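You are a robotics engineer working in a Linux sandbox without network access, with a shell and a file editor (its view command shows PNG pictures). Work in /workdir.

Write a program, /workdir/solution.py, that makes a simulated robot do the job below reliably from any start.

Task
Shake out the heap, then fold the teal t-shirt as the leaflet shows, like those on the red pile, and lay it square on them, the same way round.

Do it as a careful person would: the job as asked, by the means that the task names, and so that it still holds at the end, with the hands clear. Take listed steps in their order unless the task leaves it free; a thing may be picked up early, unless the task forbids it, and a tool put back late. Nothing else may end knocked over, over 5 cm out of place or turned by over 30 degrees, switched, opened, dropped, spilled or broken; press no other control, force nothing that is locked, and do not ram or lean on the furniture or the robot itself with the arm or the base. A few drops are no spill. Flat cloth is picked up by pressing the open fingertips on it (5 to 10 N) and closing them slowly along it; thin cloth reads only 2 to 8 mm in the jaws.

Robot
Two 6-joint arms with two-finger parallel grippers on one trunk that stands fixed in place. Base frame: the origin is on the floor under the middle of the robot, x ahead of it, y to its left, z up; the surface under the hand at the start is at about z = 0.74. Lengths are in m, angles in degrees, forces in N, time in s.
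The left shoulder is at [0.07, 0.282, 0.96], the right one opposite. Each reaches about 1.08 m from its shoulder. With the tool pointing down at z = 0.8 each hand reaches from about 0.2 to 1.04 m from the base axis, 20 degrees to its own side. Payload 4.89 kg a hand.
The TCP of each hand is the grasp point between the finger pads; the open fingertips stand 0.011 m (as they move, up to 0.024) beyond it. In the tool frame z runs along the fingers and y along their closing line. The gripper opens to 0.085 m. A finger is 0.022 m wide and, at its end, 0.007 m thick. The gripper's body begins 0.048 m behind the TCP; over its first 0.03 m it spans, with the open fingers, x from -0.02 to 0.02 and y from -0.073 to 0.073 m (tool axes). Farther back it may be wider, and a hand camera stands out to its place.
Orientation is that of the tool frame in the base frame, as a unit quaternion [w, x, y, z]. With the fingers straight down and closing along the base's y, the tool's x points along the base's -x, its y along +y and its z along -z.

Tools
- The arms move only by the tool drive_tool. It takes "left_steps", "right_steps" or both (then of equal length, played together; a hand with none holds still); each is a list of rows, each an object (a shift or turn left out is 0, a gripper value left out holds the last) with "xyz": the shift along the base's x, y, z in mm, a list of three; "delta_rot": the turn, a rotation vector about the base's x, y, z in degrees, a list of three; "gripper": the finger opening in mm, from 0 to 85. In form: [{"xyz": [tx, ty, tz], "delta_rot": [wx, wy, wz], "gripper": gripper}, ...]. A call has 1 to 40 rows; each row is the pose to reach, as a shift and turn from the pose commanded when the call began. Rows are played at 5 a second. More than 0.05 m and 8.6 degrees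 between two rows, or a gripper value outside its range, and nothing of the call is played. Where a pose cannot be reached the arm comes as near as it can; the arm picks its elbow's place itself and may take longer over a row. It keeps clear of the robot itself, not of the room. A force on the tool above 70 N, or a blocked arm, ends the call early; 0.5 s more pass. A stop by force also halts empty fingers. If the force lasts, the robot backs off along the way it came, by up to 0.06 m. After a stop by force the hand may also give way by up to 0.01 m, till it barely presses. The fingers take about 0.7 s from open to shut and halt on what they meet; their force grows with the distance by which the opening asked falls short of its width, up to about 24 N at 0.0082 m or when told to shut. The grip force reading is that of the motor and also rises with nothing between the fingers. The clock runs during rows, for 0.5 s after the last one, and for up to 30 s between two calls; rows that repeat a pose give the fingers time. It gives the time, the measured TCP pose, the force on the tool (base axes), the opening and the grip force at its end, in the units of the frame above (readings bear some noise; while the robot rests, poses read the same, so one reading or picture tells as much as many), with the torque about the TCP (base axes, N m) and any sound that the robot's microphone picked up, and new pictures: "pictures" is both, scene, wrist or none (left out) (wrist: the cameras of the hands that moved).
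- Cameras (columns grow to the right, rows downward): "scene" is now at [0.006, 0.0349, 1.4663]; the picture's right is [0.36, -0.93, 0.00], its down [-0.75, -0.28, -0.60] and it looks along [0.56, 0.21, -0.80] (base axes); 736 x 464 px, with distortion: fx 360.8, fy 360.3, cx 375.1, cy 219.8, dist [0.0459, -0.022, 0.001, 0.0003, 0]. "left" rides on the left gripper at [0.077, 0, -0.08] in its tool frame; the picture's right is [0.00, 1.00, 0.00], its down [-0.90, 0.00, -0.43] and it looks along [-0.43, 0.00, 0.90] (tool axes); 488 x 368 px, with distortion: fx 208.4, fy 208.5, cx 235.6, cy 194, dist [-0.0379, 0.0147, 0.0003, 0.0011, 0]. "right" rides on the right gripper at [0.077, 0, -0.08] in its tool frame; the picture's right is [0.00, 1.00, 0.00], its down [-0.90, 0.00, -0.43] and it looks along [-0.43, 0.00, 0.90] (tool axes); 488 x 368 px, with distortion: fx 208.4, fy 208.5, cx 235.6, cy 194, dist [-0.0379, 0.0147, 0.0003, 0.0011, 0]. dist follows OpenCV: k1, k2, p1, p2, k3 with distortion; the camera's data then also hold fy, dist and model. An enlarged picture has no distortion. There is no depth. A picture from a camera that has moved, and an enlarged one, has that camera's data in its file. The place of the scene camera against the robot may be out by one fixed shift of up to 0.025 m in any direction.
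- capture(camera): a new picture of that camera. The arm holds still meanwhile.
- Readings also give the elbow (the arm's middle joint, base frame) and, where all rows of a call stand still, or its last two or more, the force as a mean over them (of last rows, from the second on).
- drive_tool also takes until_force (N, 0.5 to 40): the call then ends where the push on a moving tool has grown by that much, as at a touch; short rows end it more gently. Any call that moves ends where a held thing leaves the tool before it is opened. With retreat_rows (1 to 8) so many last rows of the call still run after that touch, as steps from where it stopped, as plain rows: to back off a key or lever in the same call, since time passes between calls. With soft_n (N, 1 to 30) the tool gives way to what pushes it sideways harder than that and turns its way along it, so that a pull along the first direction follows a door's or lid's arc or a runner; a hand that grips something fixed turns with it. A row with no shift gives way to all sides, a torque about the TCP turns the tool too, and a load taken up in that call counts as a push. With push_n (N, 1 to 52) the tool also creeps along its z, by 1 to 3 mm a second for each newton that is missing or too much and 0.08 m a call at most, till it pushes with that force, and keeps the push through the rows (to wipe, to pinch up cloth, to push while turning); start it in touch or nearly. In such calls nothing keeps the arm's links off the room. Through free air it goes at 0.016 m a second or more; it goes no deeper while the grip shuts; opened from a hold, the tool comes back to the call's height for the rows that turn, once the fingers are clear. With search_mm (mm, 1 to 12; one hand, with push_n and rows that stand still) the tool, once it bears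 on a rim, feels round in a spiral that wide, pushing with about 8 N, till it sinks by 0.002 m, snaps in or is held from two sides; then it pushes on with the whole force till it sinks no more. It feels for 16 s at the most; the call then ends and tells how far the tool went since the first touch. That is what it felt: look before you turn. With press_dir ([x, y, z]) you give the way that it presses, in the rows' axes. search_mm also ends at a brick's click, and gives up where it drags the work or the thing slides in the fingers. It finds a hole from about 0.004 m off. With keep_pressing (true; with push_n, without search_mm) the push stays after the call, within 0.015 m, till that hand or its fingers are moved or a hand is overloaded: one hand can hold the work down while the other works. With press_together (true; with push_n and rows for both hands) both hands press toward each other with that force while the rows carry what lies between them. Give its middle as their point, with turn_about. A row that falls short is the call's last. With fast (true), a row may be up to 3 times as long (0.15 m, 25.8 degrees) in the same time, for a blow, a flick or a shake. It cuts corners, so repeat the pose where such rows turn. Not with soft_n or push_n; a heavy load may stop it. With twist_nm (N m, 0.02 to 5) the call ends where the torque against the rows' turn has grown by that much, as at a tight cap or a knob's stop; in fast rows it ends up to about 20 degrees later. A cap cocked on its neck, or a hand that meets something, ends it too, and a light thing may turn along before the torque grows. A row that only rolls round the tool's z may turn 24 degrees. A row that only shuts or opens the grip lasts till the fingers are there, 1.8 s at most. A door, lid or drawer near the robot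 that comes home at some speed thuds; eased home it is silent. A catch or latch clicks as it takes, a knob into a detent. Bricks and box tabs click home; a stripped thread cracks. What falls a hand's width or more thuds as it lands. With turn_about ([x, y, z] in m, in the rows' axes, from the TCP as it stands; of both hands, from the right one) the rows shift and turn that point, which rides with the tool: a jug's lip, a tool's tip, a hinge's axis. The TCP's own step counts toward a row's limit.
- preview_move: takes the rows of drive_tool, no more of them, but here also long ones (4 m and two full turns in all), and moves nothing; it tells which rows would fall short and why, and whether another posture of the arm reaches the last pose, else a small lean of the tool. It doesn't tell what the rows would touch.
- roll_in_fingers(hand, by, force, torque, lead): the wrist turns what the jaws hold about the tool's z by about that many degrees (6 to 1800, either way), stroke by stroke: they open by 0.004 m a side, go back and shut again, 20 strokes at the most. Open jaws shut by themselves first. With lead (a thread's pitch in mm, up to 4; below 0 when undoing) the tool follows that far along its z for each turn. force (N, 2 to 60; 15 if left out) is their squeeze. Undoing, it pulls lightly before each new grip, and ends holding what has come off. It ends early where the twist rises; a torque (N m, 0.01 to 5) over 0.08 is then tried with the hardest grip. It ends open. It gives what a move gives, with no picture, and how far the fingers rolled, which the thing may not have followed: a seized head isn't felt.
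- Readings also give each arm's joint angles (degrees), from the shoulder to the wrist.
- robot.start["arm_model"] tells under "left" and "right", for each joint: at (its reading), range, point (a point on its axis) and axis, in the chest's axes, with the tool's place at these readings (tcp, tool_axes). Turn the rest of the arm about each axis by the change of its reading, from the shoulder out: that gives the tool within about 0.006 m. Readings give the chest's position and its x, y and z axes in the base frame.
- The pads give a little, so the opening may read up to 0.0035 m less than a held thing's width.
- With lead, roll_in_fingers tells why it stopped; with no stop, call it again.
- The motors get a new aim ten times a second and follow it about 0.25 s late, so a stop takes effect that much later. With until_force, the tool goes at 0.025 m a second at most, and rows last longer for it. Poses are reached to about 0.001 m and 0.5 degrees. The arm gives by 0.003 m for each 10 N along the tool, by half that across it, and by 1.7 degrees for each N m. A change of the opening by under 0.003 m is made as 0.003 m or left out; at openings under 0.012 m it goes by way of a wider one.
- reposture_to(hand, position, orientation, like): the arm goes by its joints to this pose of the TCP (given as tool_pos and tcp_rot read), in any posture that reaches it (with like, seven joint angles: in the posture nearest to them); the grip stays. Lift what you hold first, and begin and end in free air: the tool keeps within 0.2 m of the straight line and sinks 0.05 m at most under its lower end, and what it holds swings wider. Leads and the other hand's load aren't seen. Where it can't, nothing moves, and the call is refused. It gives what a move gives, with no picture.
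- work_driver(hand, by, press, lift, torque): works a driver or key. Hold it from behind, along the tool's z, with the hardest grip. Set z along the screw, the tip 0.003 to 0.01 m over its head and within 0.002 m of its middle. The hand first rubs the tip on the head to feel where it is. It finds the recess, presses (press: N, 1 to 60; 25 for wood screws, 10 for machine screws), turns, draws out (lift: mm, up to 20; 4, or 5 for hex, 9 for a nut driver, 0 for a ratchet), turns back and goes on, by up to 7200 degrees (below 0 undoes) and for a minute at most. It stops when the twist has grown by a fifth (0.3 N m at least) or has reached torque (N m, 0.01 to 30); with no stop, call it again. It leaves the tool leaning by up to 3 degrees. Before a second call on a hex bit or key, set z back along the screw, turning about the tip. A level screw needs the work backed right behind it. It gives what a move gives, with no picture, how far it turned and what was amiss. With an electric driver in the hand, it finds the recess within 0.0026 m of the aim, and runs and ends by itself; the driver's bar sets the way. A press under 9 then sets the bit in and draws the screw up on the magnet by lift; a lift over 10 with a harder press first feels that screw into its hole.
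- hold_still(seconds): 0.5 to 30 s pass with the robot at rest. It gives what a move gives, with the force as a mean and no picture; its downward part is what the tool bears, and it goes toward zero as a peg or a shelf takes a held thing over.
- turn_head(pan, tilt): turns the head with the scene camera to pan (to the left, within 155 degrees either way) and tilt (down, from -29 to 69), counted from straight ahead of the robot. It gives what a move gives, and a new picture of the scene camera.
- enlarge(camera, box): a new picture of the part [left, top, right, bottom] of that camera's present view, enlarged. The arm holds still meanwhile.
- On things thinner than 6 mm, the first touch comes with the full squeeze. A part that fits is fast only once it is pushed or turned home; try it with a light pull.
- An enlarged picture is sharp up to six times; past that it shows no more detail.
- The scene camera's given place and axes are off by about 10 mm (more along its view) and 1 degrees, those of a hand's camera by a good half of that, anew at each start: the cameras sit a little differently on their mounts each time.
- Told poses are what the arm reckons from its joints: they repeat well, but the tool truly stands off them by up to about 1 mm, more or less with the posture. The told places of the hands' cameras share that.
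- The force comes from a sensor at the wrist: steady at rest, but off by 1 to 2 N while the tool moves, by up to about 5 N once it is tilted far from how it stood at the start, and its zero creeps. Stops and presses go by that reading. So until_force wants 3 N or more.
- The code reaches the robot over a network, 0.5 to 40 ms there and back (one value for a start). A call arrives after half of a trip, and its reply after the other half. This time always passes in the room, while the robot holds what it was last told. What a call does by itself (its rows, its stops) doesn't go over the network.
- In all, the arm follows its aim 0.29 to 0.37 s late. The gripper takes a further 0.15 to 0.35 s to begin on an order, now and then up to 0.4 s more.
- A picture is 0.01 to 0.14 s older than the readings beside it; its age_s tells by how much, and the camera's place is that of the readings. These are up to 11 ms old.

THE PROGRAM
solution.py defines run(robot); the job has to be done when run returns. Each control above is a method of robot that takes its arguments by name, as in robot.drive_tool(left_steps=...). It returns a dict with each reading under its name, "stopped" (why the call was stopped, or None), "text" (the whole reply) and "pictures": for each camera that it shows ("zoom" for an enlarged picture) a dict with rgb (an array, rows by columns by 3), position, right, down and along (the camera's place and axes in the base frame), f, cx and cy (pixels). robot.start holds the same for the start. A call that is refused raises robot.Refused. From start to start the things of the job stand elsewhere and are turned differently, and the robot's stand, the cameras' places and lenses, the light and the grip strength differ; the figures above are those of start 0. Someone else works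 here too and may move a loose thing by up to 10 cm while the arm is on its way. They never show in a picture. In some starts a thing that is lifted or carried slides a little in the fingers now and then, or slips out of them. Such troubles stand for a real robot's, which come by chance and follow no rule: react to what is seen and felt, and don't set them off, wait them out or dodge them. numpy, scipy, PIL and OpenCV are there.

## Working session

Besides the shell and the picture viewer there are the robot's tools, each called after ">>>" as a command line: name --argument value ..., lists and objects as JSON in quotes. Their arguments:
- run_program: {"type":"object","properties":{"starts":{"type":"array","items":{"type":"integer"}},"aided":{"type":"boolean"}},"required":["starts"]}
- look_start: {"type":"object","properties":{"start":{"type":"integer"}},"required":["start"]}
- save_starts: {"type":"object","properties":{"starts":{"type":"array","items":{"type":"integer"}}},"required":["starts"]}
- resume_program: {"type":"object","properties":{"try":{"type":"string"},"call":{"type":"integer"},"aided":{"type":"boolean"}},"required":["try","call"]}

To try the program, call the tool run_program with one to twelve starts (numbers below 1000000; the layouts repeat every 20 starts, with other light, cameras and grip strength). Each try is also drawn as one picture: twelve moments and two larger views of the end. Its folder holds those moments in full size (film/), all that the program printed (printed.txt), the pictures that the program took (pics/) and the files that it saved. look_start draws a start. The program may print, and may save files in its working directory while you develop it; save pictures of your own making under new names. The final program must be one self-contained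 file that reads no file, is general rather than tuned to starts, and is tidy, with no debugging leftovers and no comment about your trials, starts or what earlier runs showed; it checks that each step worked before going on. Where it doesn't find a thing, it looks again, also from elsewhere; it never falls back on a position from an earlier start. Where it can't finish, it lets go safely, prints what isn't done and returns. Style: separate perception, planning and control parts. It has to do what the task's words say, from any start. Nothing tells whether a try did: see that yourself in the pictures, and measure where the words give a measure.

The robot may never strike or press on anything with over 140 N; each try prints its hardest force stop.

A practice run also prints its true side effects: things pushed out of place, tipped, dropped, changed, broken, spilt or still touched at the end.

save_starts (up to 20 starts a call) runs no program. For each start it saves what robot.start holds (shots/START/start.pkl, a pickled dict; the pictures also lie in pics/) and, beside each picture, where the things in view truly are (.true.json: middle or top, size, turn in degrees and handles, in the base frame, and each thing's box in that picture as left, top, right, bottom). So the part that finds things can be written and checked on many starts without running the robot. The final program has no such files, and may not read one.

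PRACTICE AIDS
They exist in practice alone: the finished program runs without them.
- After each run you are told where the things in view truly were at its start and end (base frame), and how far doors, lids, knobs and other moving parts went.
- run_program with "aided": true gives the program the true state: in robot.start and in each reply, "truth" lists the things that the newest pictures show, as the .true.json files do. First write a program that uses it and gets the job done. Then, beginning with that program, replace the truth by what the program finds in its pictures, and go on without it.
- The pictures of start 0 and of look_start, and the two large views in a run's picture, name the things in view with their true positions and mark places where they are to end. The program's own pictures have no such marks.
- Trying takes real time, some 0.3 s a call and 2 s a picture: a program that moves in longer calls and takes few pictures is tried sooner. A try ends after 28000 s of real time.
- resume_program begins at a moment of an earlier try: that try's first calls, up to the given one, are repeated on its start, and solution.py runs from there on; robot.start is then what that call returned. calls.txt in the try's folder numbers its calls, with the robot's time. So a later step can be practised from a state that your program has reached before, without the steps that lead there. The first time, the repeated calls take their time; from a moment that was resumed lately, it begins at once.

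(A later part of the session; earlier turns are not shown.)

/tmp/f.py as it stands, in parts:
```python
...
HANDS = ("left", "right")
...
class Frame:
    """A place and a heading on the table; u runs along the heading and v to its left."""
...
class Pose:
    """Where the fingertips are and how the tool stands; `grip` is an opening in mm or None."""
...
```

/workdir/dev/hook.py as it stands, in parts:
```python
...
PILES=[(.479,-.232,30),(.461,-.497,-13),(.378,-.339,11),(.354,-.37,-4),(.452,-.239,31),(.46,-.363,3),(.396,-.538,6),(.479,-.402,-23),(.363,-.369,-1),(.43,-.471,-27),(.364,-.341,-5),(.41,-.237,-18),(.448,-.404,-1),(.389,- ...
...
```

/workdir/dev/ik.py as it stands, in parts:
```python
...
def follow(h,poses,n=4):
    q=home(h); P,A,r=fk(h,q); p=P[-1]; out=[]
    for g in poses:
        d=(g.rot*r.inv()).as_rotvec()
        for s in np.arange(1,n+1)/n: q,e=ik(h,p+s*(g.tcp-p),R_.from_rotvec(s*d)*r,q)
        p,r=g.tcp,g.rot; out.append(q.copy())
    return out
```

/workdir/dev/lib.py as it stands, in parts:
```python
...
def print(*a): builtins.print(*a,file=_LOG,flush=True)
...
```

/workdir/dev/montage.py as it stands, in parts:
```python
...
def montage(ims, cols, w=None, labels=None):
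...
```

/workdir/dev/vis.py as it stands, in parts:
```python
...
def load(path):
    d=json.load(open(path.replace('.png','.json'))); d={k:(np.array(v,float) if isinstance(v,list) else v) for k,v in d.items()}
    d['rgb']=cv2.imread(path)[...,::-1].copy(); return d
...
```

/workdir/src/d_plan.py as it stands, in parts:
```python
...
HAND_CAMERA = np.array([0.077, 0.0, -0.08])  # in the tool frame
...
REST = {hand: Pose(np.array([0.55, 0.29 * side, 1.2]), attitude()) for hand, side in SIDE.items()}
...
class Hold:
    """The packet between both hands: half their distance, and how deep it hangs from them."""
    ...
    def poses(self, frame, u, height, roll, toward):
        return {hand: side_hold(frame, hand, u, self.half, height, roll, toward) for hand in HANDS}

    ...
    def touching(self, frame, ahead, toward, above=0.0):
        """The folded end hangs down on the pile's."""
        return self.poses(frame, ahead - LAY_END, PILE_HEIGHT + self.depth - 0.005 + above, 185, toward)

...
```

```bash
cd /workdir; grep -H leant runs/017_start50/log.txt | cut -c1-900; ls runs/028_start183/film; python - <<'E'
import pickle
s=pickle.load(open('shots/3/start.pkl','rb'))
import pprint
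pprint.pprint(s['arm_model']['right'])
E
cat dev/ik.py | head -60; cat dev/p1.py | head -60
```

```text
runs/017_start50/log.txt:  #76 drive t=122.4 r=1413 l[0.281, -0.245, 0.966] F[-2.2, -2.5, 1.0] o7.3 g17.6 r[0.274, -0.408, 0.964] F[4.9, 3.9, -0.8] o7.3 g12.7 >> right hand out of reach, approached as far as the arm can: row 19 (row 19: the arm would meet the robot's body; short by 0.015 m and 0.0 degrees) the right upper arm leant on something, up to 5 N
00_0s.png
01_28s.png
02_48s.png
03_77s.png
04_104s.png
05_146s.png
06_175s.png
07_237s.png
08_306s.png
09_368s.png
10_386s.png
11_422s.png
{'at': [-0.27, 16.36, 0.0, 91.52, 107.87, 90.01, -0.28],
 'axis': [[0.0, 0.0, 1.0],
          [0.0048, 1.0, 0.0],
          [0.0, 0.0, 0.0],
          [0.0048, 1.0, 0.0],
          [-0.0048, -1.0, 0.0],
          [-1.0, 0.0048, 0.0002],
          [-0.0002, -0.0001, -1.0]],
 'point': [[0.06, -0.42, 0.0],
           [0.0607, -0.282, 0.0],
           [0.0607, -0.282, 0.0],
           [0.1798, -0.4136, 0.4078],
           [0.5528, -0.4154, 0.2874],
           [0.5534, -0.2884, 0.2874],
           [0.6534, -0.2889, 0.1874]],
 'range': [[-170.0, 170.0],
           [-95.0, 112.0],
           [0.0, 0.0],
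           [2.0, 164.0],
           [-66.0, 273.0],
           [-170.0, 170.0],
           [-175.0, 175.0]],
 'slides': [False, False, False, False, False, False, False],
 'tcp': [0.6534, -0.2889, 0.0454],
 'tool_axes': [[-1.0, -0.0001, 0.0002],
               [-0.0001, 1.0, -0.0001],
               [-0.0002, -0.0001, -1.0]]}
import pickle,numpy as np
from scipy.spatial.transform import Rotation as R_
from scipy import optimize as O_
_M=pickle.load(open('/workdir/shots/3/start.pkl','rb'))['arm_model']
def fk(h,q):
    m=_M[h]; P=np.array(m['point']+[m['tcp']],float); A=np.array(m['axis'],float); T=np.array(m['tool_axes'],float); qq=np.insert(q,2,0)
    for k in range(7):
        if k==2: continue
        r=R_.from_rotvec(A[k]/np.linalg.norm(A[k])*np.radians(qq[k]-m['at'][k])); P[k+1:]=P[k]+r.apply(P[k+1:]-P[k]); A[k+1:]=r.apply(A[k+1:]); T=r.apply(T)
    return P+[0,0,0.96],A,R_.from_matrix(T.T)
def home(h): return np.delete(np.array(_M[h]['at'],float),2)
def ik(h,tcp,rot,q):
    def f(q): P,A,r=fk(h,q); return np.r_[P[-1]-tcp,0.2*(r*rot.inv()).as_rotvec()]
    s=O_.least_squares(f,q,x_scale=50,method='lm'); return s.x,np.linalg.norm(s.fun)
def follow(h,poses,n=4):
    q=home(h); P,A,r=fk(h,q); p=P[-1]; out=[]
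    for g in poses:
        d=(g.rot*r.inv()).as_rotvec()
        for s in np.arange(1,n+1)/n: q,e=ik(h,p+s*(g.tcp-p),R_.from_rotvec(s*d)*r,q)
        p,r=g.tcp,g.rot; out.append(q.copy())
    return out
def run(robot):
    robot=Spy(robot); A=Arms(robot); H=Hold(.076,.1545); F0=Frame(np.array([.66,.03]),4)
    A.rest()
    P=Box(Frame(np.array([.54,.03]),184),.24,.184)
    A.move({h:Scoop(P,h).approach()[0] for h in HANDS},0.5)
    A.move({h:w[-1] for h,w in H.lift(F0).items()},0.4)
    for k,(x,y,a) in enumerate(PILES+[(.33,-.35,0),(.35,-.27,-20),(.35,-.5,20)]):
        out=[]
        for toward in (85,75,65,55,45):
            def ok(ahead):
                c,l=H.carry_and_lay(Frame(np.array([x,y]),a),ahead,toward); return A.could_follow({h:c[h]+l[h] for h in HANDS})
            if ok(-0.015): out.append(-15); continue
            lo,hi=-15,81
            while hi-lo>3:
                m=(lo+hi)//2
                if ok(m/1000): hi=m
                else: lo=m
            out.append(hi)
        log('RESULT',k,(x,y,a),out)
```

View /workdir/runs/028_start183/film.png

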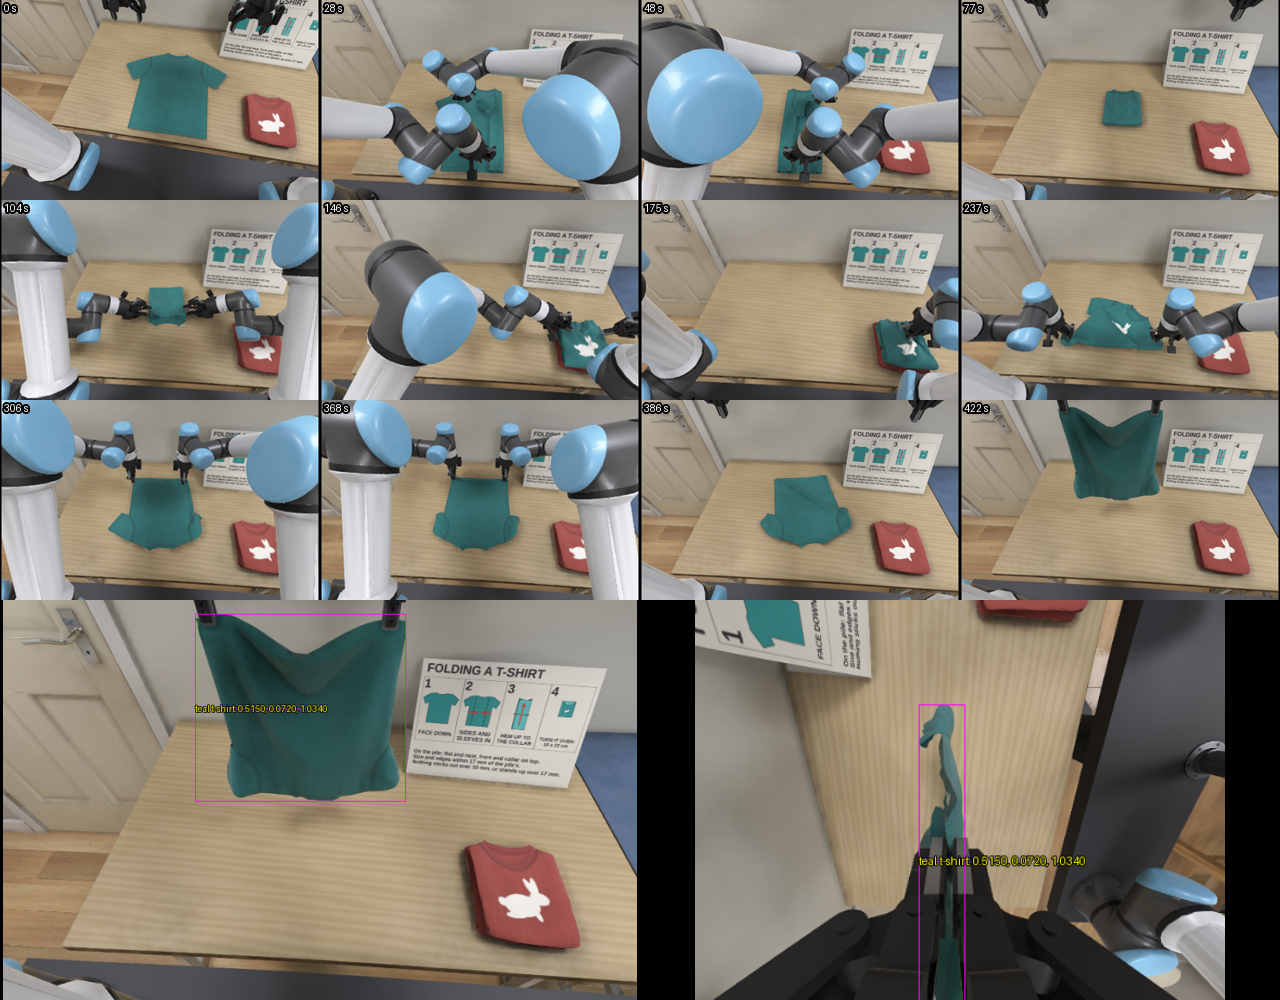

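```bash
cd /workdir; cat > dev/t17.py <<'E'
import sys,glob,numpy as np
sys.path.insert(0,'dev'); from ik import *
exec(''.join(open(f).read() for f in sorted(glob.glob('src/[a-d]_*.py'))))
exec(open('dev/hook.py').read().split('PILES=')[1].split('\n')[0].join(['PILES=','']))
np.set_printoptions(precision=3,suppress=True,linewidth=200)
def seg(p,a,b):
    t=np.clip((p-a)@(b-a)/((b-a)@(b-a)),0,1); return np.linalg.norm(a+t*(b-a)-p)
def show(tag,poses):
    S={}
    for h in HANDS:
        q=follow(h,[REST[h],Pose(poses[h].tip+[.12,.16,0],poses[h].rot),poses[h]],6)[-1]; P,A,r=fk(h,q); S[h]=(q,P,A,r)
    q,P,A,r=S['right']; a=P[1]; b=P[3]+A[1]*((P[1]-P[3])@A[1])
    cam={h:S[h][1][-1]+S[h][3].apply(HAND_CAMERA) for h in HANDS}
    print(tag,'tcpR',P[-1],'q',q.round(),'upper',a,b,'camL',cam['left'],'d %.3f'%seg(cam['left'],a,b),'camR',cam['right'],'d %.3f'%seg(cam['right'],a,b),'Lwrist %.3f'%seg(S['left'][1][-1]-S['left'][3].apply([0,0,.14]),a,b),'neck %.3f'%min(np.hypot(*(a+t*(b-a))[:2]) for t in np.linspace(0,1,20)))
if __name__=='__main__':
  H=Hold(.076,.1545)
  for k,t in((3,65),(6,45),(10,55),(13,55),(16,55),(8,65),(2,65),(18,65),(10,75)):
    x,y,a=PILES[k]; F=Frame(np.array([x,y]),a)
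    show(f'{k} {t}',H.touching(F,.015,t,.02))
E
python dev/t17.py; grep -H LAY runs/02[0-8]*/log.txt | sed 's/runs.//; s/.log.txt//' | awk '{split($1,a,"start"); print a[2]%20, $0}' | sort -n | awk '{print $1,$2,$5,$7}' | column -c 200
```

```text
3 65 tcpR [ 0.261 -0.457  0.966] q [-62. -11. 130.  65.  84. -56.] upper [ 0.181 -0.354  0.96 ] [ 0.143 -0.284  1.377] camL [ 0.236 -0.201  1.044] d 0.151 camR [ 0.214 -0.521  1.044] d 0.181 Lwrist 0.229 neck 0.318
6 45 tcpR [ 0.325 -0.636  0.966] q [-54.  15. 102.  65. 102. -49.] upper [ 0.171 -0.338  0.96 ] [ 0.238 -0.429  1.37 ] camL [ 0.286 -0.403  1.06 ] d 0.105 camR [ 0.317 -0.693  1.06 ] d 0.345 Lwrist 0.189 neck 0.379
10 55 tcpR [ 0.272 -0.425  0.966] q [-51. -10. 129.  65.  83. -45.] upper [ 0.168 -0.334  0.96 ] [ 0.123 -0.278  1.379] camL [ 0.266 -0.177  1.053] d 0.180 camR [ 0.239 -0.486  1.053] d 0.180 Lwrist 0.263 neck 0.304
13 55 tcpR [ 0.342 -0.457  0.966] q [-35.   6. 113.  66.  90. -50.] upper [ 0.14  -0.307  0.96 ] [ 0.178 -0.335  1.382] camL [ 0.231 -0.235  1.053] d 0.114 camR [ 0.337 -0.526  1.053] d 0.282 Lwrist 0.212 neck 0.338
16 55 tcpR [ 0.416 -0.514  0.966] q [-34.  18.  98.  63.  93. -52.] upper [ 0.137 -0.305  0.96 ] [ 0.248 -0.38   1.364] camL [ 0.286 -0.302  1.053] d 0.122 camR [ 0.417 -0.583  1.053] d 0.347 Lwrist 0.212 neck 0.335
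8 65 tcpR [ 0.275 -0.461  0.966] q [-58.  -8. 127.  66.  84. -55.] upper [ 0.177 -0.347  0.96 ] [ 0.146 -0.297  1.381] camL [ 0.236 -0.207  1.044] d 0.146 camR [ 0.231 -0.527  1.044] d 0.197 Lwrist 0.227 neck 0.331
2 65 tcpR [ 0.311 -0.447  0.966] q [-46.  -1. 122.  66.  84. -55.] upper [ 0.159 -0.324  0.96 ] [ 0.152 -0.316  1.385] camL [ 0.22  -0.207  1.044] d 0.132 camR [ 0.281 -0.521  1.044] d 0.233 Lwrist 0.222 neck 0.351
18 65 tcpR [ 0.256 -0.439  0.966] q [-69. -18. 135.  63.  80. -53.] upper [ 0.189 -0.37   0.96 ] [ 0.142 -0.249  1.365] camL [ 0.285 -0.184  1.044] d 0.190 camR [ 0.196 -0.491  1.044] d 0.141 Lwrist 0.264 neck 0.287
10 75 tcpR [ 0.266 -0.428  0.966] q [-65. -17. 134.  64.  78. -61.] upper [ 0.185 -0.362  0.96 ] [ 0.132 -0.247  1.366] camL [ 0.231 -0.168  1.034] d 0.178 camR [ 0.203 -0.489  1.034] d 0.144 Lwrist 0.250 neck 0.280bash: column: command not found
```

```bash
cd /workdir; grep -H LAY runs/02[0-8]*/log.txt | sed 's/runs.//; s/.log.txt//' | awk '{split($1,a,"start"); print a[2]%20, $0}' | sort -n | awk '{printf "%s %s %s %s | ", $1,$2,$5,$7} NR%4==0{print ""}'; echo; grep -h RESULT runs/*/log.txt
```

```text
0 020_start100: 0.015 75 | 0 020_start120: 0.015 75 | 0 021_start140: 0.015 75 | 0 021_start160: 0.015 75 | 
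1 028_start181: 0.015 75 | 2 021_start142: 0.015 75 | 3 028_start183: 0.015 65 | 4 020_start104: 0.015 75 | 
4 021_start144: 0.015 75 | 4 021_start164: 0.015 75 | 5 028_start185: 0.015 75 | 6 028_start186: 0.015 45 | 
7 020_start107: 0.015 75 | 7 020_start127: 0.015 75 | 9 020_start109: 0.015 75 | 9 021_start149: 0.015 75 | 
10 028_start190: 0.015 55 | 11 020_start111: 0.015 55 | 11 021_start151: 0.015 65 | 12 028_start192: 0.015 75 | 
13 028_start193: 0.015 55 | 14 028_start194: 0.015 75 | 15 021_start155: 0.015 75 | 16 028_start196: 0.015 55 | 
17 028_start197: 0.015 75 | 18 020_start118: 0.015 45 | 18 020_start138: 0.015 45 | 18 021_start158: 0.015 45 | 
19 028_start199: 0.015 75 | 
RESULT 0 (0.479, -0.232, 30) [-15, -15, -15, -15, -15]
RESULT 1 (0.461, -0.497, -13) [-15, -15, -15, -15, -15]
RESULT 2 (0.378, -0.339, 11) [-12, -9, -9, -15, -15]
RESULT 3 (0.354, -0.37, -4) [27, 15, -3, -9, -6]
RESULT 4 (0.452, -0.239, 31) [-15, -15, -15, -15, -15]
RESULT 5 (0.46, -0.363, 3) [-15, -15, -15, -15, -15]
RESULT 6 (0.396, -0.538, 6) [81, 75, 33, -15, -15]
RESULT 7 (0.479, -0.402, -23) [-15, -15, -15, -15, -15]
RESULT 8 (0.363, -0.369, -1) [9, -6, -12, -9, -9]
RESULT 9 (0.43, -0.471, -27) [-15, -15, -15, -15, -15]
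RESULT 10 (0.364, -0.341, -5) [30, 21, 6, -9, -15]
RESULT 11 (0.41, -0.237, -18) [66, 36, 3, -15, -15]
RESULT 12 (0.448, -0.404, -1) [-15, -15, -15, -15, -15]
RESULT 13 (0.389, -0.342, 20) [42, 21, 3, -15, -15]
RESULT 14 (0.538, -0.348, 17) [-15, -15, -15, -15, -15]
RESULT 15 (0.411, -0.362, -9) [-12, -15, -15, -15, -15]
RESULT 16 (0.453, -0.395, 25) [51, 30, 3, -15, -15]
RESULT 17 (0.56, -0.374, 30) [-15, -15, -15, -15, -15]
RESULT 18 (0.365, -0.373, -16) [48, 36, 27, 12, 0]
RESULT 19 (0.401, -0.394, -4) [-15, -15, -15, -15, -15]
RESULT 20 (0.33, -0.35, 0) [48, 33, 18, 12, 12]
RESULT 21 (0.35, -0.27, -20) [81, 81, 60, 45, 33]
RESULT 22 (0.35, -0.5, 20) [81, 81, 81, 69, 57]
```

```bash
cd /workdir; python dev/flow.py 028 183,186,188,190,193,196; ls runs/028_start188/*.jpg | xargs -n1 basename | tr '\n' ' '; cat dev/montage.py; python - <<'E'
import sys,glob,cv2
sys.path.insert(0,'dev'); from montage import montage
fs=sorted(glob.glob('runs/028_start188/s*.jpg'))[:12]
cv2.imwrite('v/a.png',montage([cv2.imread(f) for f in fs],4,400,[f.split('/')[-1] for f in fs]))
E
```

```text
183 ([] 6) fold_side@11 ([-1] 6) fold_side@32 ([-1,1] 4) fold_hem@53 stroke_hem@71 (pk 0.221x0.182 beyond 0.003 crease 0.000 True) swing_round@76 (pk 0.238x0.181 beyond 0.004 crease 0.000 True) (pk 0.238x0.181 beyond 0.004 crease 0.000 True) scoop_up@98 LEANT LEANT <<a hand did not get where it had to go>> let_go@160 ENDS@165 corn@222 HEMC@240 HEM@240 HEMC@276 HEM@276 ([] 14 T[1]) fold_side@312 ([] 16 T[1]) SLEEVES@320 corn@320 ([] 23 T[1]) HEM@346 ([] 14 T[1,-1]) fold_side@378 ([] 19 T[1,-1]) SLEEVES@385 corn@385 HEM@411 end@422

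186 ([] 6) fold_side@12 ([-1] 5) fold_side@29 ([-1,1] 5) fold_hem@50 stroke_hem@69 (pk 0.223x0.183 beyond 0.006 crease 0.000 True) swing_round@75 (pk 0.240x0.181 beyond 0.004 crease 0.000 True) (pk 0.240x0.181 beyond 0.003 crease 0.000 True) scoop_up@96 <<a hand did not get where it had to go>> let_go@158 ENDS@164 corn@213 HEMC@230 HEM@230 corn@265 corn@289 HEM@315 ([] 18) fold_side@351 ([-1] 21) fold_side@373 ([-1,1] 12) fold_hem@396 stroke_hem@413 (pk 0.222x0.180 beyond 0.003 crease 0.000 True) swing_round@419 end@421

188 ([] 6) fold_side@13 ([-1] 6) fold_side@34 ([-1,1] 21) fold_hem@51 stroke_hem@71 (pk 0.215x0.177 beyond 0.011 crease 0.016 True) swing_round@77 (pk 0.233x0.174 beyond 0.013 crease 0.003 True) (pk 0.233x0.174 beyond 0.013 crease 0.003 True) scoop_up@97 <<the shirt came unfolded>> let_go@115 ENDS@124 corn@168 ([] 33 T[-1]) HEM@187 ([] 18 T[1,-1]) SLEEVES@221 corn@221 HEM@245 ([] 13 T[1]) fold_side@281 ([-1] 15 T[1]) fold_side@302 draw_right@302 ([-1] 16) fold_side@310 let_go@331 <<the shirt was out of sight>> let_go@355 ENDS@358 corn@402 corn@417 end@420

190 ([] 7) fold_side@12 ([-1] 6) fold_side@33 ([-1,1] 5) fold_hem@54 stroke_hem@70 (pk 0.224x0.184 beyond 0.002 crease 0.000 True) swing_round@76 (pk 0.241x0.182 beyond 0.008 crease 0.001 True) (pk 0.241x0.182 beyond 0.008 crease 0.002 True) scoop_up@96 <<a hand did not get where it had to go>> let_go@170 ENDS@176 corn@226 corn@244 corn@271 HEM@296 ([] 14) fold_side@330 ([-1] 10) fold_side@351 ([-1,1] 13) fold_hem@373 stroke_hem@391 (pk 0.223x0.193 beyond 0.004 crease 0.000 True) swing_round@398 (pk 0.242x0.190 beyond 0.005 crease 0.000 True) swing_round@413 end@420

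193 ([] 6) fold_side@13 ([-1] 6) fold_side@32 ([-1,1] 4) fold_hem@54 stroke_hem@68 (pk 0.222x0.178 beyond 0.004 crease 0.000 True) swing_round@75 (pk 0.237x0.178 beyond 0.004 crease 0.000 True) (pk 0.238x0.178 beyond 0.004 crease 0.000 True) scoop_up@96 <<a hand did not get where it had to go>> let_go@171 ENDS@177 corn@226 HEMC@244 HEM@244 ENDS@280 corn@326 HEM@343 ([] 10 T[1,-1]) fold_side@373 ([] 12 T[1,-1]) SLEEVES@380 corn@380 HEM@408 end@420

196 ([] 6) fold_side@13 ([-1] 7) fold_side@32 ([-1,1] 4) fold_hem@49 stroke_hem@65 (pk 0.229x0.181 beyond 0.003 crease 0.000 True) swing_round@72 (pk 0.244x0.182 beyond 0.003 crease 0.000 True) (pk 0.244x0.183 beyond 0.003 crease 0.000 True) scoop_up@93 <<a hand did not get where it had to go>> let_go@165 ENDS@172 corn@222 corn@239 HEMC@267 HEM@267 SLEEVES@304 corn@304 HEM@329 ([] 16 T[1]) fold_side@362 ([] 20 T[1]) SLEEVES@369 corn@369 ([] 22 T[1]) HEM@392 end@420

s01_heap.jpg s02_side.jpg s03_side.jpg s04_packet.jpg s05_twist.jpg s06_pile.jpg s07_twist.jpg s08_held.jpg s09_hanging.jpg s10_heap.jpg s11_trail.jpg s12_trail.jpg s13_curtain.jpg s14_spread.jpg s15_curtain.jpg s16_flat.jpg s17_curtain.jpg s18_spread.jpg s19_curtain.jpg s20_flat.jpg s21_side.jpg s22_slid.jpg s23_heap.jpg s24_trail.jpg s25_trail.jpg s26_curtain.jpg s27_spread.jpg import cv2, numpy as np
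def montage(ims, cols, w=None, labels=None):
    out=[]
    w=w or ims[0].shape[1]
    h=max(int(round(i.shape[0]*w/i.shape[1])) for i in ims)
    for k,i in enumerate(ims):
        if i.ndim==2: i=cv2.cvtColor(i.astype(np.uint8),cv2.COLOR_GRAY2BGR)
        hh=int(round(i.shape[0]*w/i.shape[1]))
        t=np.zeros((h,w,3),np.uint8); t[:hh]=cv2.resize(i,(w,hh),interpolation=cv2.INTER_AREA if w<i.shape[1] else cv2.INTER_CUBIC)
        if labels: 
            cv2.putText(t,str(labels[k]),(3,14),0,0.5,(0,0,0),3);cv2.putText(t,str(labels[k]),(3,14),0,0.5,(0,255,255),1)
        out.append(t)
    while len(out)%cols: out.append(np.zeros_like(out[0]))
    return np.vstack([np.hstack(out[r:r+cols]) for r in range(0,len(out),cols)])
if __name__=='__main__':
    import sys,os
    o,cols,w=sys.argv[1],int(sys.argv[2]),int(sys.argv[3])
    fs=sys.argv[4:]
    cv2.imwrite(o,montage([cv2.imread(f) for f in fs],cols,w,[os.path.basename(f)[:-4] for f in fs]))
```

View /workdir/v/a.png

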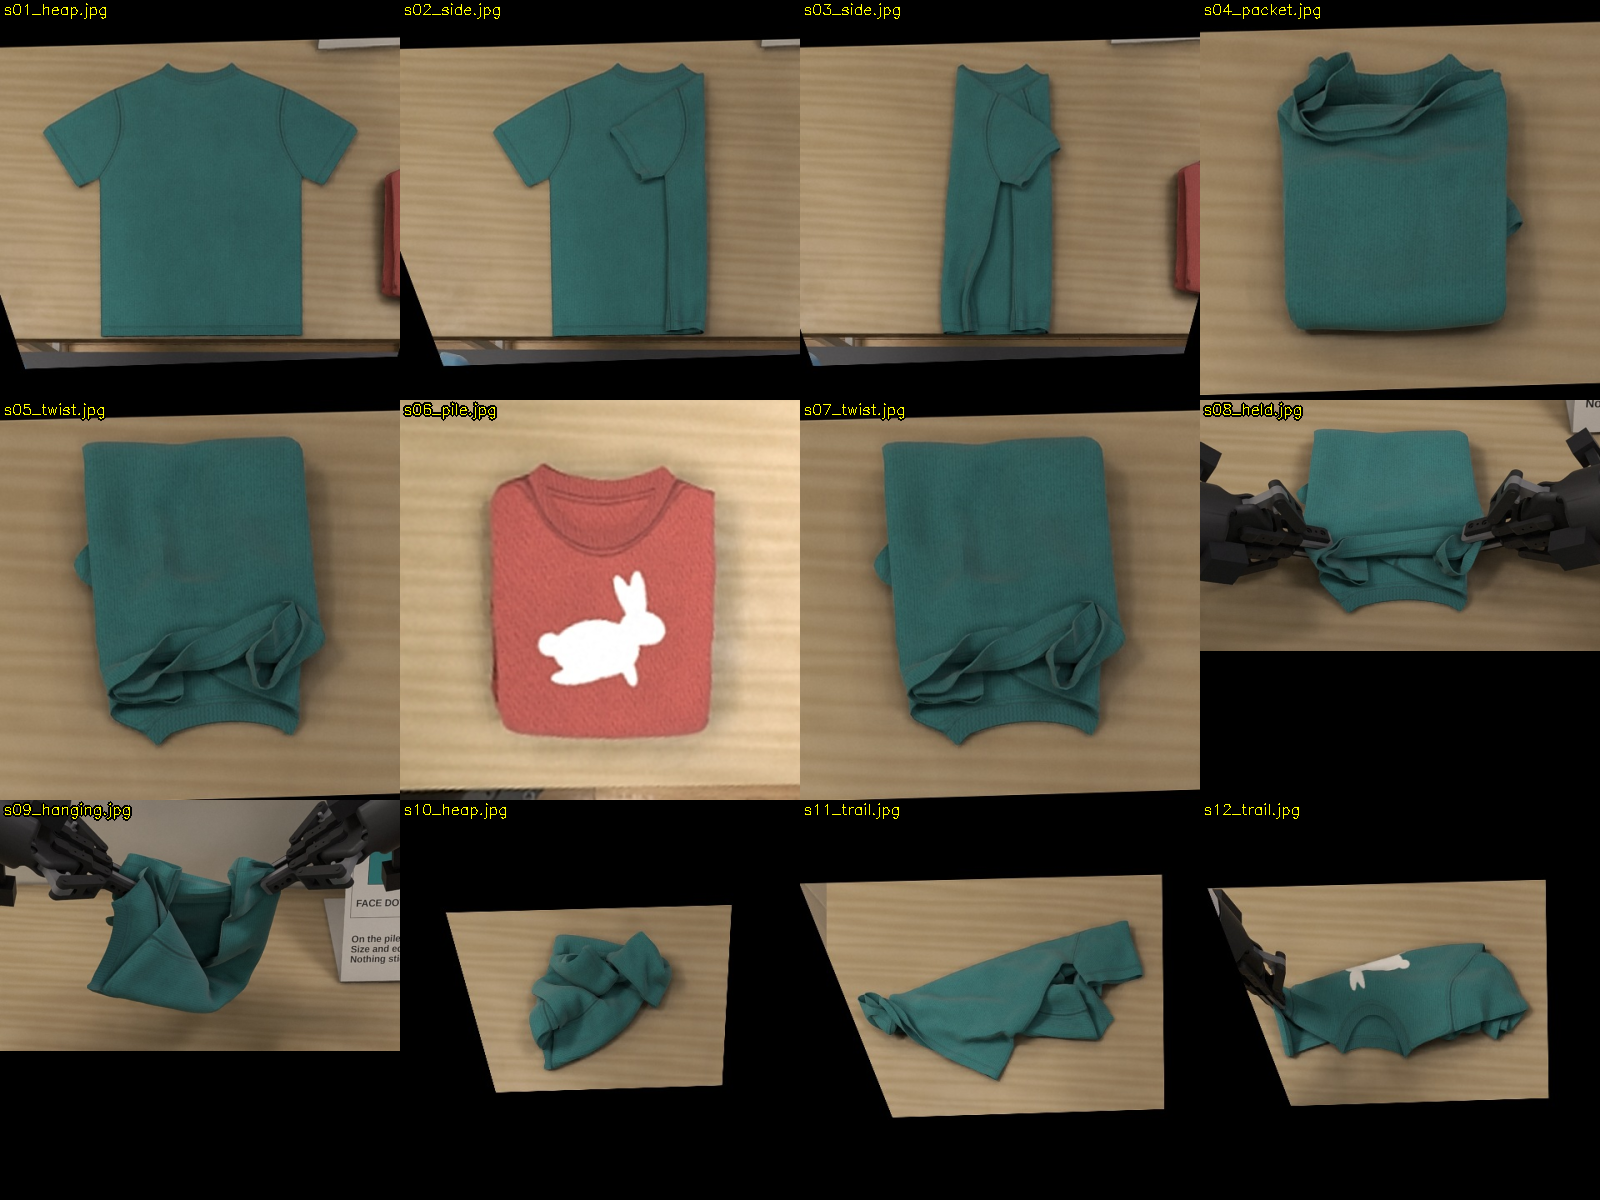

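```bash
cd /workdir; grep -n -E '#(1[89]|2[0-9]|3[0-7]) ' runs/028_start188/log.txt | cut -c1-330; echo; grep -n -B14 -A30 'out of sight' runs/028_start188/log.txt | cut -c1-260 | head -60; python - <<'E'
import sys,glob,cv2
sys.path.insert(0,'dev'); from montage import montage
fs=sorted(glob.glob('runs/028_start188/s*.jpg'))[19:23]
import os
ps=sorted(glob.glob('runs/028_start188/pics/*scene.png'))
print([os.path.basename(p) for p in ps])
E
```

```text
26:  #18 drive t=16.5 r=40 l[0.22, -0.123, 0.844] F[0.4, 0.0, 0.2] o30.0 g0.1 r[0.517, -0.197, 0.844] F[0.2, 0.3, -0.5] o30.0 g0.0
27:  #19 drive t=17.7 r=47 l[0.22, -0.123, 0.769] F[0.5, -0.1, 0.5] o30.0 g0.1 r[0.518, -0.196, 0.77] F[-0.4, -0.2, 0.3] o30.0 g0.0
28:  #20 drive t=23.7 r=205 l[0.221, -0.124, 0.766] F[0.0, 1.5, 7.4] o4.0 g13.8 r[0.518, -0.196, 0.767] F[-1.4, -0.5, 7.9] o4.0 g12.7
29:  #21 drive t=26.8 r=360 l[0.218, -0.039, 0.78] F[0.7, -0.2, 0.5] o4.0 g13.1 r[0.51, 0.035, 0.779] F[-0.4, -1.2, 0.4] o3.6 g10.7
30:  #22 drive t=28.2 r=402 l[0.218, -0.039, 0.78] F[0.4, -0.2, 0.3] o22.1 g0.1 r[0.51, 0.035, 0.778] F[-0.4, -1.7, 0.1] o21.5 g0.1
31:  #23 drive t=29.8 r=425 l[0.218, 0.006, 0.84] F[0.5, 0.0, -0.5] o22.1 g0.1 r[0.51, 0.08, 0.839] F[-1.4, -0.7, 0.6] o21.5 g0.1
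32:  #24 drive t=33.1 r=449 r[0.497, 0.096, 0.834] F[-0.2, 0.2, 0.1] o0.0 g34.8
35:  #25 drive t=34.9 r=452 l[0.551, 0.29, 1.223] F[0.4, -0.1, 0.0] o22.1 g0.1 r[0.55, -0.29, 1.224] F[-0.1, -0.7, 0.4] o0.0 g34.6
36:  #26 capture TRUE [[0.205, -0.021, 0.755], [0.198, 0.174, 0.742], [0.544, 0.265, 0.742], [0.536, 0.071, 0.752]] [0.633, 0.013, 0.742] top 0.761 open 0.8 box [[0.198, 0.174, 0.742], [0.202, -0.075, 0.753], [0.626, -0.075, 0.75], [0.544, 0.265, 0.742]]
37:  #27 enlarge TRUE [[0.205, -0.021, 0.755], [0.198, 0.174, 0.742], [0.544, 0.265, 0.742], [0.536, 0.071, 0.752]] [0.633, 0.013, 0.742] top 0.761 open 0.8 box [[0.198, 0.174, 0.742], [0.202, -0.075, 0.753], [0.626, -0.075, 0.75], [0.544, 0.265, 0.742]]
41:  #28 drive t=37.2 r=458 l[0.511, 0.231, 0.845] F[0.7, 0.3, 0.0] o30.0 g0.1 r[0.214, 0.152, 0.843] F[-0.2, -0.1, 0.6] o30.0 g0.0
42:  #29 drive t=38.4 r=464 l[0.511, 0.232, 0.768] F[0.1, 0.1, 0.2] o30.0 g0.1 r[0.214, 0.153, 0.77] F[0.1, -0.7, 0.2] o30.0 g0.0
43:  #30 drive t=40.2 r=502 l[0.512, 0.232, 0.766] F[0.3, 0.6, 7.3] o3.3 g42.5 r[0.215, 0.153, 0.767] F[-0.8, -2.0, 7.3] o2.6 g43.2
44:  #31 drive t=43.3 r=653 l[0.506, -0.005, 0.778] F[-0.3, -0.1, 0.7] o3.3 g43.0 r[0.215, 0.069, 0.78] F[0.6, -0.2, 0.1] o2.3 g42.4
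45:  #32 drive t=44.5 r=686 l[0.506, -0.005, 0.778] F[0.0, -0.3, 0.3] o22.4 g0.1 r[0.215, 0.069, 0.78] F[0.5, -0.1, 0.1] o21.5 g0.0
46:  #33 drive t=46.3 r=702 l[0.506, -0.05, 0.839] F[0.0, -0.2, 0.2] o22.4 g0.0 r[0.214, 0.025, 0.84] F[1.3, 0.3, 0.2] o21.5 g0.1
47:  #34 drive t=49.5 r=727 l[0.494, -0.066, 0.834] F[0.2, -0.1, -0.2] o0.0 g31.9
50:  #35 drive t=51.3 r=738 l[0.551, 0.29, 1.224] F[0.0, 0.1, -0.7] o0.0 g31.8 r[0.55, -0.29, 1.224] F[-0.6, -0.8, -0.4] o21.5 g0.0
51:  #36 capture TRUE [[0.2, -0.013, 0.755], [0.197, 0.061, 0.761], [0.509, -0.083, 0.752], [0.525, 0.066, 0.756]] [0.626, 0.022, 0.742] top 0.765 open 0.51 box [[0.197, -0.066, 0.753], [0.62, -0.068, 0.749], [0.642, 0.076, 0.742], [0.196, 0.104, 0.754]]
52:  #37 enlarge TRUE [[0.2, -0.013, 0.755], [0.197, 0.061, 0.761], [0.509, -0.083, 0.752], [0.525, 0.066, 0.756]] [0.626, 0.022, 0.742] top 0.765 open 0.51 box [[0.197, -0.066, 0.753], [0.62, -0.068, 0.749], [0.642, 0.076, 0.742], [0.196, 0.104, 0.754]]

306-  #208 drive t=348.6 r=3476 l[0.623, 0.361, 0.934] F[-0.3, 0.4, 0.0] o0.0 g34.7 r[0.386, -0.306, 0.933] F[-0.3, 0.3, -0.9] o0.0 g32.7
307-  #209 enlarge TRUE [[0.39, 0.098, 0.742], [0.367, 0.074, 0.745], [0.463, 0.102, 0.831], [0.475, 0.118, 0.741]] [0.529, 0.065, 0.741] top 0.845 open 0.15 box [[0.372, 0.095, 0.744], [0.427, -0.013, 0.743], [0.549, 0.067, 0.742], [0.523, 0.153, 0.778]]
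308-  #210 enlarge TRUE [[0.39, 0.098, 0.742], [0.367, 0.074, 0.745], [0.463, 0.102, 0.831], [0.475, 0.118, 0.741]] [0.529, 0.065, 0.741] top 0.845 open 0.15 box [[0.372, 0.095, 0.744], [0.427, -0.013, 0.743], [0.549, 0.067, 0.742], [0.523, 0.153, 0.778]]
309-  #211 drive t=349.8 r=3480 l[0.384, 0.346, 0.933] F[-0.4, 0.1, -0.5] o0.0 g34.2 r[0.37, -0.081, 0.931] F[-2.1, 0.2, -1.2] o0.0 g32.3
310-  #212 drive t=350.7 r=3481 l[0.386, 0.345, 0.932] F[-0.2, 0.8, -0.3] o0.0 g34.7 r[0.371, -0.082, 0.931] F[-2.3, -0.2, -0.3] o0.0 g32.6
311-  #213 enlarge TRUE [[0.39, 0.098, 0.742], [0.367, 0.074, 0.745], [0.463, 0.102, 0.831], [0.475, 0.118, 0.741]] [0.529, 0.065, 0.741] top 0.845 open 0.15 box [[0.372, 0.095, 0.744], [0.427, -0.013, 0.743], [0.549, 0.067, 0.742], [0.523, 0.153, 0.778]]
312-  #214 enlarge TRUE [[0.39, 0.098, 0.742], [0.367, 0.074, 0.745], [0.463, 0.102, 0.831], [0.475, 0.118, 0.741]] [0.529, 0.065, 0.741] top 0.845 open 0.15 box [[0.372, 0.095, 0.744], [0.427, -0.013, 0.743], [0.549, 0.067, 0.742], [0.523, 0.153, 0.778]]
313-  #215 drive t=352.1 r=3485 l[0.56, 0.34, 1.144] F[-0.2, 0.4, 0.1] o0.0 g34.9 r[0.606, 0.05, 0.933] F[-1.5, -0.6, -0.7] o0.0 g33.7
314-  #216 drive t=352.9 r=3486 l[0.56, 0.34, 1.145] F[-0.4, 0.0, 0.1] o0.0 g34.4 r[0.606, 0.049, 0.933] F[-2.1, 0.1, -0.8] o0.0 g32.7
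315-  #217 enlarge TRUE [[0.39, 0.098, 0.742], [0.367, 0.074, 0.745], [0.463, 0.102, 0.831], [0.475, 0.118, 0.741]] [0.529, 0.065, 0.741] top 0.845 open 0.15 box [[0.372, 0.095, 0.744], [0.427, -0.013, 0.743], [0.549, 0.067, 0.742], [0.523, 0.153, 0.778]]
316-  #218 enlarge TRUE [[0.39, 0.098, 0.742], [0.367, 0.074, 0.745], [0.463, 0.102, 0.831], [0.475, 0.118, 0.741]] [0.529, 0.065, 0.741] top 0.845 open 0.15 box [[0.372, 0.095, 0.744], [0.427, -0.013, 0.743], [0.549, 0.067, 0.742], [0.523, 0.153, 0.778]]
317-  #219 drive t=355.9 r=3492 l[0.55, 0.291, 1.224] F[0.1, -0.2, 0.3] o0.0 g34.6 r[0.551, -0.289, 1.224] F[0.0, 0.1, -0.4] o0.0 g32.9
318-  #220 capture TRUE [[0.39, 0.098, 0.742], [0.367, 0.074, 0.745], [0.463, 0.102, 0.831], [0.475, 0.118, 0.741]] [0.529, 0.065, 0.741] top 0.845 open 0.15 box [[0.372, 0.095, 0.744], [0.427, -0.013, 0.743], [0.549, 0.067, 0.742], [0.523, 0.153, 0.778]]
319-  cal [ -5.75   -7.788 -12.918  10.313   8.381 -17.033] Table(near=np.float64(0.20400000000000013), far=np.float64(0.8960000000000007), left=np.float64(0.5480000000000014), width=1.2) pile left -0.27014872496683867 leaflet left -0.16399999999999926 ridge [
320:!! look the shirt was out of sight
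321:!! step the shirt was out of sight
322-> let_go
323-  #221 drive t=358.5 r=3496 l[0.55, 0.29, 1.224] F[-0.2, 0.3, 0.4] o45.2 g0.1 r[0.55, -0.29, 1.224] F[0.1, 0.1, -1.1] o45.2 g0.0
324-> step
325-> look 0.003
326-  #222 capture TRUE [[0.39, 0.098, 0.742], [0.367, 0.074, 0.745], [0.463, 0.102, 0.831], [0.475, 0.118, 0.741]] [0.529, 0.065, 0.741] top 0.845 open 0.15 box [[0.372, 0.095, 0.744], [0.427, -0.013, 0.743], [0.549, 0.067, 0.742], [0.523, 0.153, 0.778]]
327-  #223 enlarge TRUE [[0.39, 0.098, 0.742], [0.367, 0.074, 0.745], [0.463, 0.102, 0.831], [0.475, 0.118, 0.741]] [0.529, 0.065, 0.741] top 0.845 open 0.15 box [[0.372, 0.095, 0.744], [0.427, -0.013, 0.743], [0.549, 0.067, 0.742], [0.523, 0.153, 0.778]]
328-  area 0.026 [0.477 0.082] print 0.000
329-  fit [-1, 1] misfit 0.1202 tucked [] [ 0.301 -0.033] 35.0
330-  fit [-1] misfit 0.1459 tucked [1] [ 0.303 -0.058] 27.8
331-  fit [] misfit 0.1864 tucked [1, -1] [0.282 0.201] -29.9
332-> find_two_ends
333-  #224 drive t=360.2 r=3499 l[0.475, 0.091, 0.924] F[-0.1, 0.4, 0.6] o50.2 g0.0
334-  #225 drive t=361.4 r=3504 l[0.476, 0.091, 0.833] F[0.0, 0.6, 0.9] o50.2 g0.1
335-  #226 drive t=364.1 r=3531 l[0.476, 0.091, 0.791] F[0.3, 0.6, 2.3] o50.5 g1.2 >> stopped in row 2 (left hand): the force on the tool changed by as much as was asked; the commanded pose now lies on the row's line, as far along as the tool got
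336-  #227 drive t=366.2 r=3556 l[0.476, 0.092, 0.792] F[0.1, 1.2, 4.5] o8.9 g41.2
337-  #228 drive t=368.8 r=3621 l[0.449, -0.088, 1.349] F[-0.3, 1.0, -0.5] o8.3 g41.1
338-  #229 drive t=370.7 r=3663 l[0.449, -0.088, 1.349] F[-0.1, 0.6, -0.3] o8.3 g40.8
339-  #230 drive t=374.3 r=3715 l[0.45, 0.42, 0.794] F[-0.2, 0.0, 0.8] o8.3 g40.4
340-  #231 drive t=375.9 r=3734 l[0.45, 0.42, 0.794] F[0.1, -0.1, 0.3] o45.5 g0.0
341-  #232 drive t=377.0 r=3742 l[0.45, 0.42, 0.894] F[-0.3, 0.4, -0.2] o45.5 g0.1
342-  #233 drive t=378.4 r=3747 l[0.55, 0.29, 1.224] F[-0.3, 0.6, -0.1] o45.5 g0.0
343-> look
344-  #234 capture TRUE [[0.379, 0.207, 0.742], [0.351, 0.34, 0.752], [0.428, 0.439, 0.813], [0.496, 0.146, 0.741]] [0.552, 0.342, 0.755] top 0.822 open 0.33 box [[0.379, 0.207, 0.742], [0.499, 0.141, 0.748], [0.481, 0.448, 0.75], [0.384, 0.47, 0.764]]
345-  #235 enlarge TRUE [[0.379, 0.207, 0.742], [0.351, 0.34, 0.752], [0.428, 0.439, 0.813], [0.496, 0.146, 0.741]] [0.552, 0.342, 0.755] top 0.822 open 0.33 box [[0.379, 0.207, 0.742], [0.499, 0.141, 0.748], [0.481, 0.448, 0.75], [0.384, 0.47, 0.764]]
346-  area 0.053 [0.457 0.317] print 0.000
347-  #236 drive t=380.3 r=3751 l[0.493, 0.164, 0.845] F[-0.1, 0.4, 0.7] o36.3 g0.0
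348-  #237 drive t=381.5 r=3754 l[0.492, 0.165, 0.769] F[-0.3, 0.7, 1.3] o36.3 g0.1
349-  #238 drive t=387.5 r=3813 l[0.493, 0.165, 0.768] F[-1.2, 0.9, 8.3] o5.0 g7.6
350-  #239 drive t=390.2 r=3833 l[0.449, -0.087, 1.347] F[-0.4, 0.5, -0.4] o4.3 g6.6
351-  #240 drive t=392.2 r=3846 l[0.449, -0.087, 1.347] F[-0.5, 0.8, 0.1] o4.3 g6.3
['000_scene.png', '001_scene.png', '017_scene.png', '018_scene.png', '031_scene.png', '044_scene.png', '063_scene.png', '071_scene.png', '079_scene.png', '101_scene.png', '115_scene.png', '124_scene.png', '141_scene.png', '163_scene.png', '179_scene.png', '200_scene.png', '211_scene.png', '218_scene.png', '229_scene.png', '237_scene.png', '251_scene.png', '253_scene.png', '266_scene.png', '274_scene.png', '290_scene.png']
```

```bash
cd /workdir; sed -n 275,305p runs/028_start188/log.txt | cut -c1-300; python - <<'E'
import sys,glob,cv2
sys.path.insert(0,'dev'); from montage import montage
fs=sorted(glob.glob('runs/028_start188/s*.jpg'))[19:22]+['runs/028_start188/pics/%s_scene.png'%k for k in('237','251','253')]
cv2.imwrite('v/a.png',montage([cv2.imread(f) for f in fs],3,520,[f.split('/')[-1] for f in fs]))
E
ls runs/028_start188/film
```

```text
  #186 drive t=308.8 r=3216 l[0.37, -0.041, 0.847] F[-0.1, 0.2, -0.2] o25.1 g0.1 r[0.591, -0.034, 0.848] F[-0.1, 0.0, -0.3] o24.8 g0.1
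> step
> look 0.003
  #187 drive t=310.5 r=3218 l[0.55, 0.291, 1.224] F[-0.3, 0.5, 0.0] o25.1 g0.2 r[0.55, -0.29, 1.224] F[-0.5, -1.2, -0.5] o24.8 g0.1
  #188 capture TRUE [[0.27, -0.04, 0.764], [0.274, 0.167, 0.761], [0.592, 0.272, 0.741], [0.594, 0.079, 0.751]] [0.691, 0.032, 0.743] top 0.768 open 0.78 box [[0.273, 0.175, 0.746], [0.26, -0.061, 0.742], [0.671, -0.064, 0.75], [0.592, 0.272, 0.741]]
  #189 enlarge TRUE [[0.27, -0.04, 0.764], [0.274, 0.167, 0.761], [0.592, 0.272, 0.741], [0.594, 0.079, 0.751]] [0.691, 0.032, 0.743] top 0.768 open 0.78 box [[0.273, 0.175, 0.746], [0.26, -0.061, 0.742], [0.671, -0.064, 0.75], [0.592, 0.272, 0.741]]
  area 0.116 [0.481 0.101] print 0.000
  fit [-1] misfit 0.0157 tucked [] [0.261 0.017] 1.1
> fold_side
  #190 drive t=312.8 r=3222 l[0.568, 0.246, 0.844] F[-0.2, 0.3, 0.5] o30.0 g0.1 r[0.28, 0.162, 0.844] F[-0.8, -0.2, 0.4] o30.0 g0.0
  #191 drive t=314.0 r=3229 l[0.568, 0.246, 0.769] F[0.1, 0.6, 0.5] o30.0 g0.0 r[0.28, 0.162, 0.769] F[0.1, -0.5, 0.2] o30.0 g0.2
  #192 drive t=320.0 r=3299 l[0.569, 0.246, 0.766] F[0.5, 0.9, 7.3] o2.6 g8.0 r[0.281, 0.162, 0.767] F[0.9, 0.2, 7.1] o3.6 g8.2
  #193 drive t=323.3 r=3327 l[0.568, -0.014, 0.778] F[-0.3, 0.3, 0.7] o2.3 g7.2 r[0.281, 0.057, 0.781] F[0.7, 0.3, 0.1] o3.6 g7.8
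  #194 drive t=324.5 r=3336 l[0.568, -0.014, 0.778] F[0.2, 0.5, 0.7] o22.4 g0.0 r[0.281, 0.057, 0.781] F[0.4, 0.3, -0.7] o21.5 g0.0
  #195 drive t=326.1 r=3346 l[0.569, -0.059, 0.838] F[-0.2, 0.2, -0.2] o22.4 g0.0 r[0.282, 0.013, 0.84] F[0.7, 0.6, -0.3] o21.5 g0.1
  #196 drive t=329.4 r=3365 l[0.555, -0.076, 0.834] F[0.1, 1.0, -0.2] o1.7 g43.1
> step
> look 0.003
  #197 drive t=331.0 r=3377 l[0.55, 0.29, 1.224] F[-0.4, 0.4, -0.6] o1.7 g42.4 r[0.55, -0.29, 1.224] F[0.2, 0.0, -0.7] o21.5 g0.0
  #198 capture TRUE [[0.505, 0.417, 0.742], [0.494, 0.394, 0.877], [0.558, 0.297, 1.19], [0.616, 0.483, 0.779]] [0.596, 0.331, 0.96] top 1.206 open 0.15 box [[0.546, 0.289, 1.201], [0.602, 0.298, 0.999], [0.644, 0.485, 0.817], [0.559, 0.484, 0.874]]
> let_go
  #199 drive t=333.7 r=3391 r[0.35, -0.7, 1.225] F[0.9, -0.1, -0.3] o21.5 g0.2
  #200 drive t=335.5 r=3403 l[0.454, 0.086, 1.224] F[0.1, 0.7, -0.2] o1.7 g43.1
  #201 drive t=338.1 r=3424 l[0.454, 0.087, 0.844] F[-0.1, 0.2, 0.9] o1.7 g43.1
  #202 drive t=340.6 r=3449 l[0.454, 0.086, 0.844] F[0.1, 0.4, 0.4] o45.5 g0.0 r[0.35, -0.7, 1.224] F[0.6, -0.5, -0.6] o44.9 g0.1
  #203 drive t=341.9 r=3460 l[0.454, 0.086, 0.944] F[0.0, 0.5, -0.2] o45.5 g0.1
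  #204 drive t=343.1 r=3469 l[0.55, 0.29, 1.224] F[-0.1, 0.2, -0.1] o45.5 g0.0
  #205 drive t=344.9 r=3471 r[0.55, -0.289, 1.224] F[-0.2, 0.6, -0.7] o44.9 g0.0
> survey
  #206 turn_ t=345.9 r=3473
  #207 drive t=347.8 r=3475 l[0.623, 0.361, 0.934] F[-0.4, 0.2, -0.1] o0.0 g34.8 r[0.386, -0.306, 0.933] F[-0.2, 0.5, -0.8] o0.0 g33.0
00_0s.png
01_24s.png
02_51s.png
03_77s.png
04_109s.png
05_145s.png
06_222s.png
07_281s.png
08_331s.png
09_359s.png
10_396s.png
11_421s.png
```

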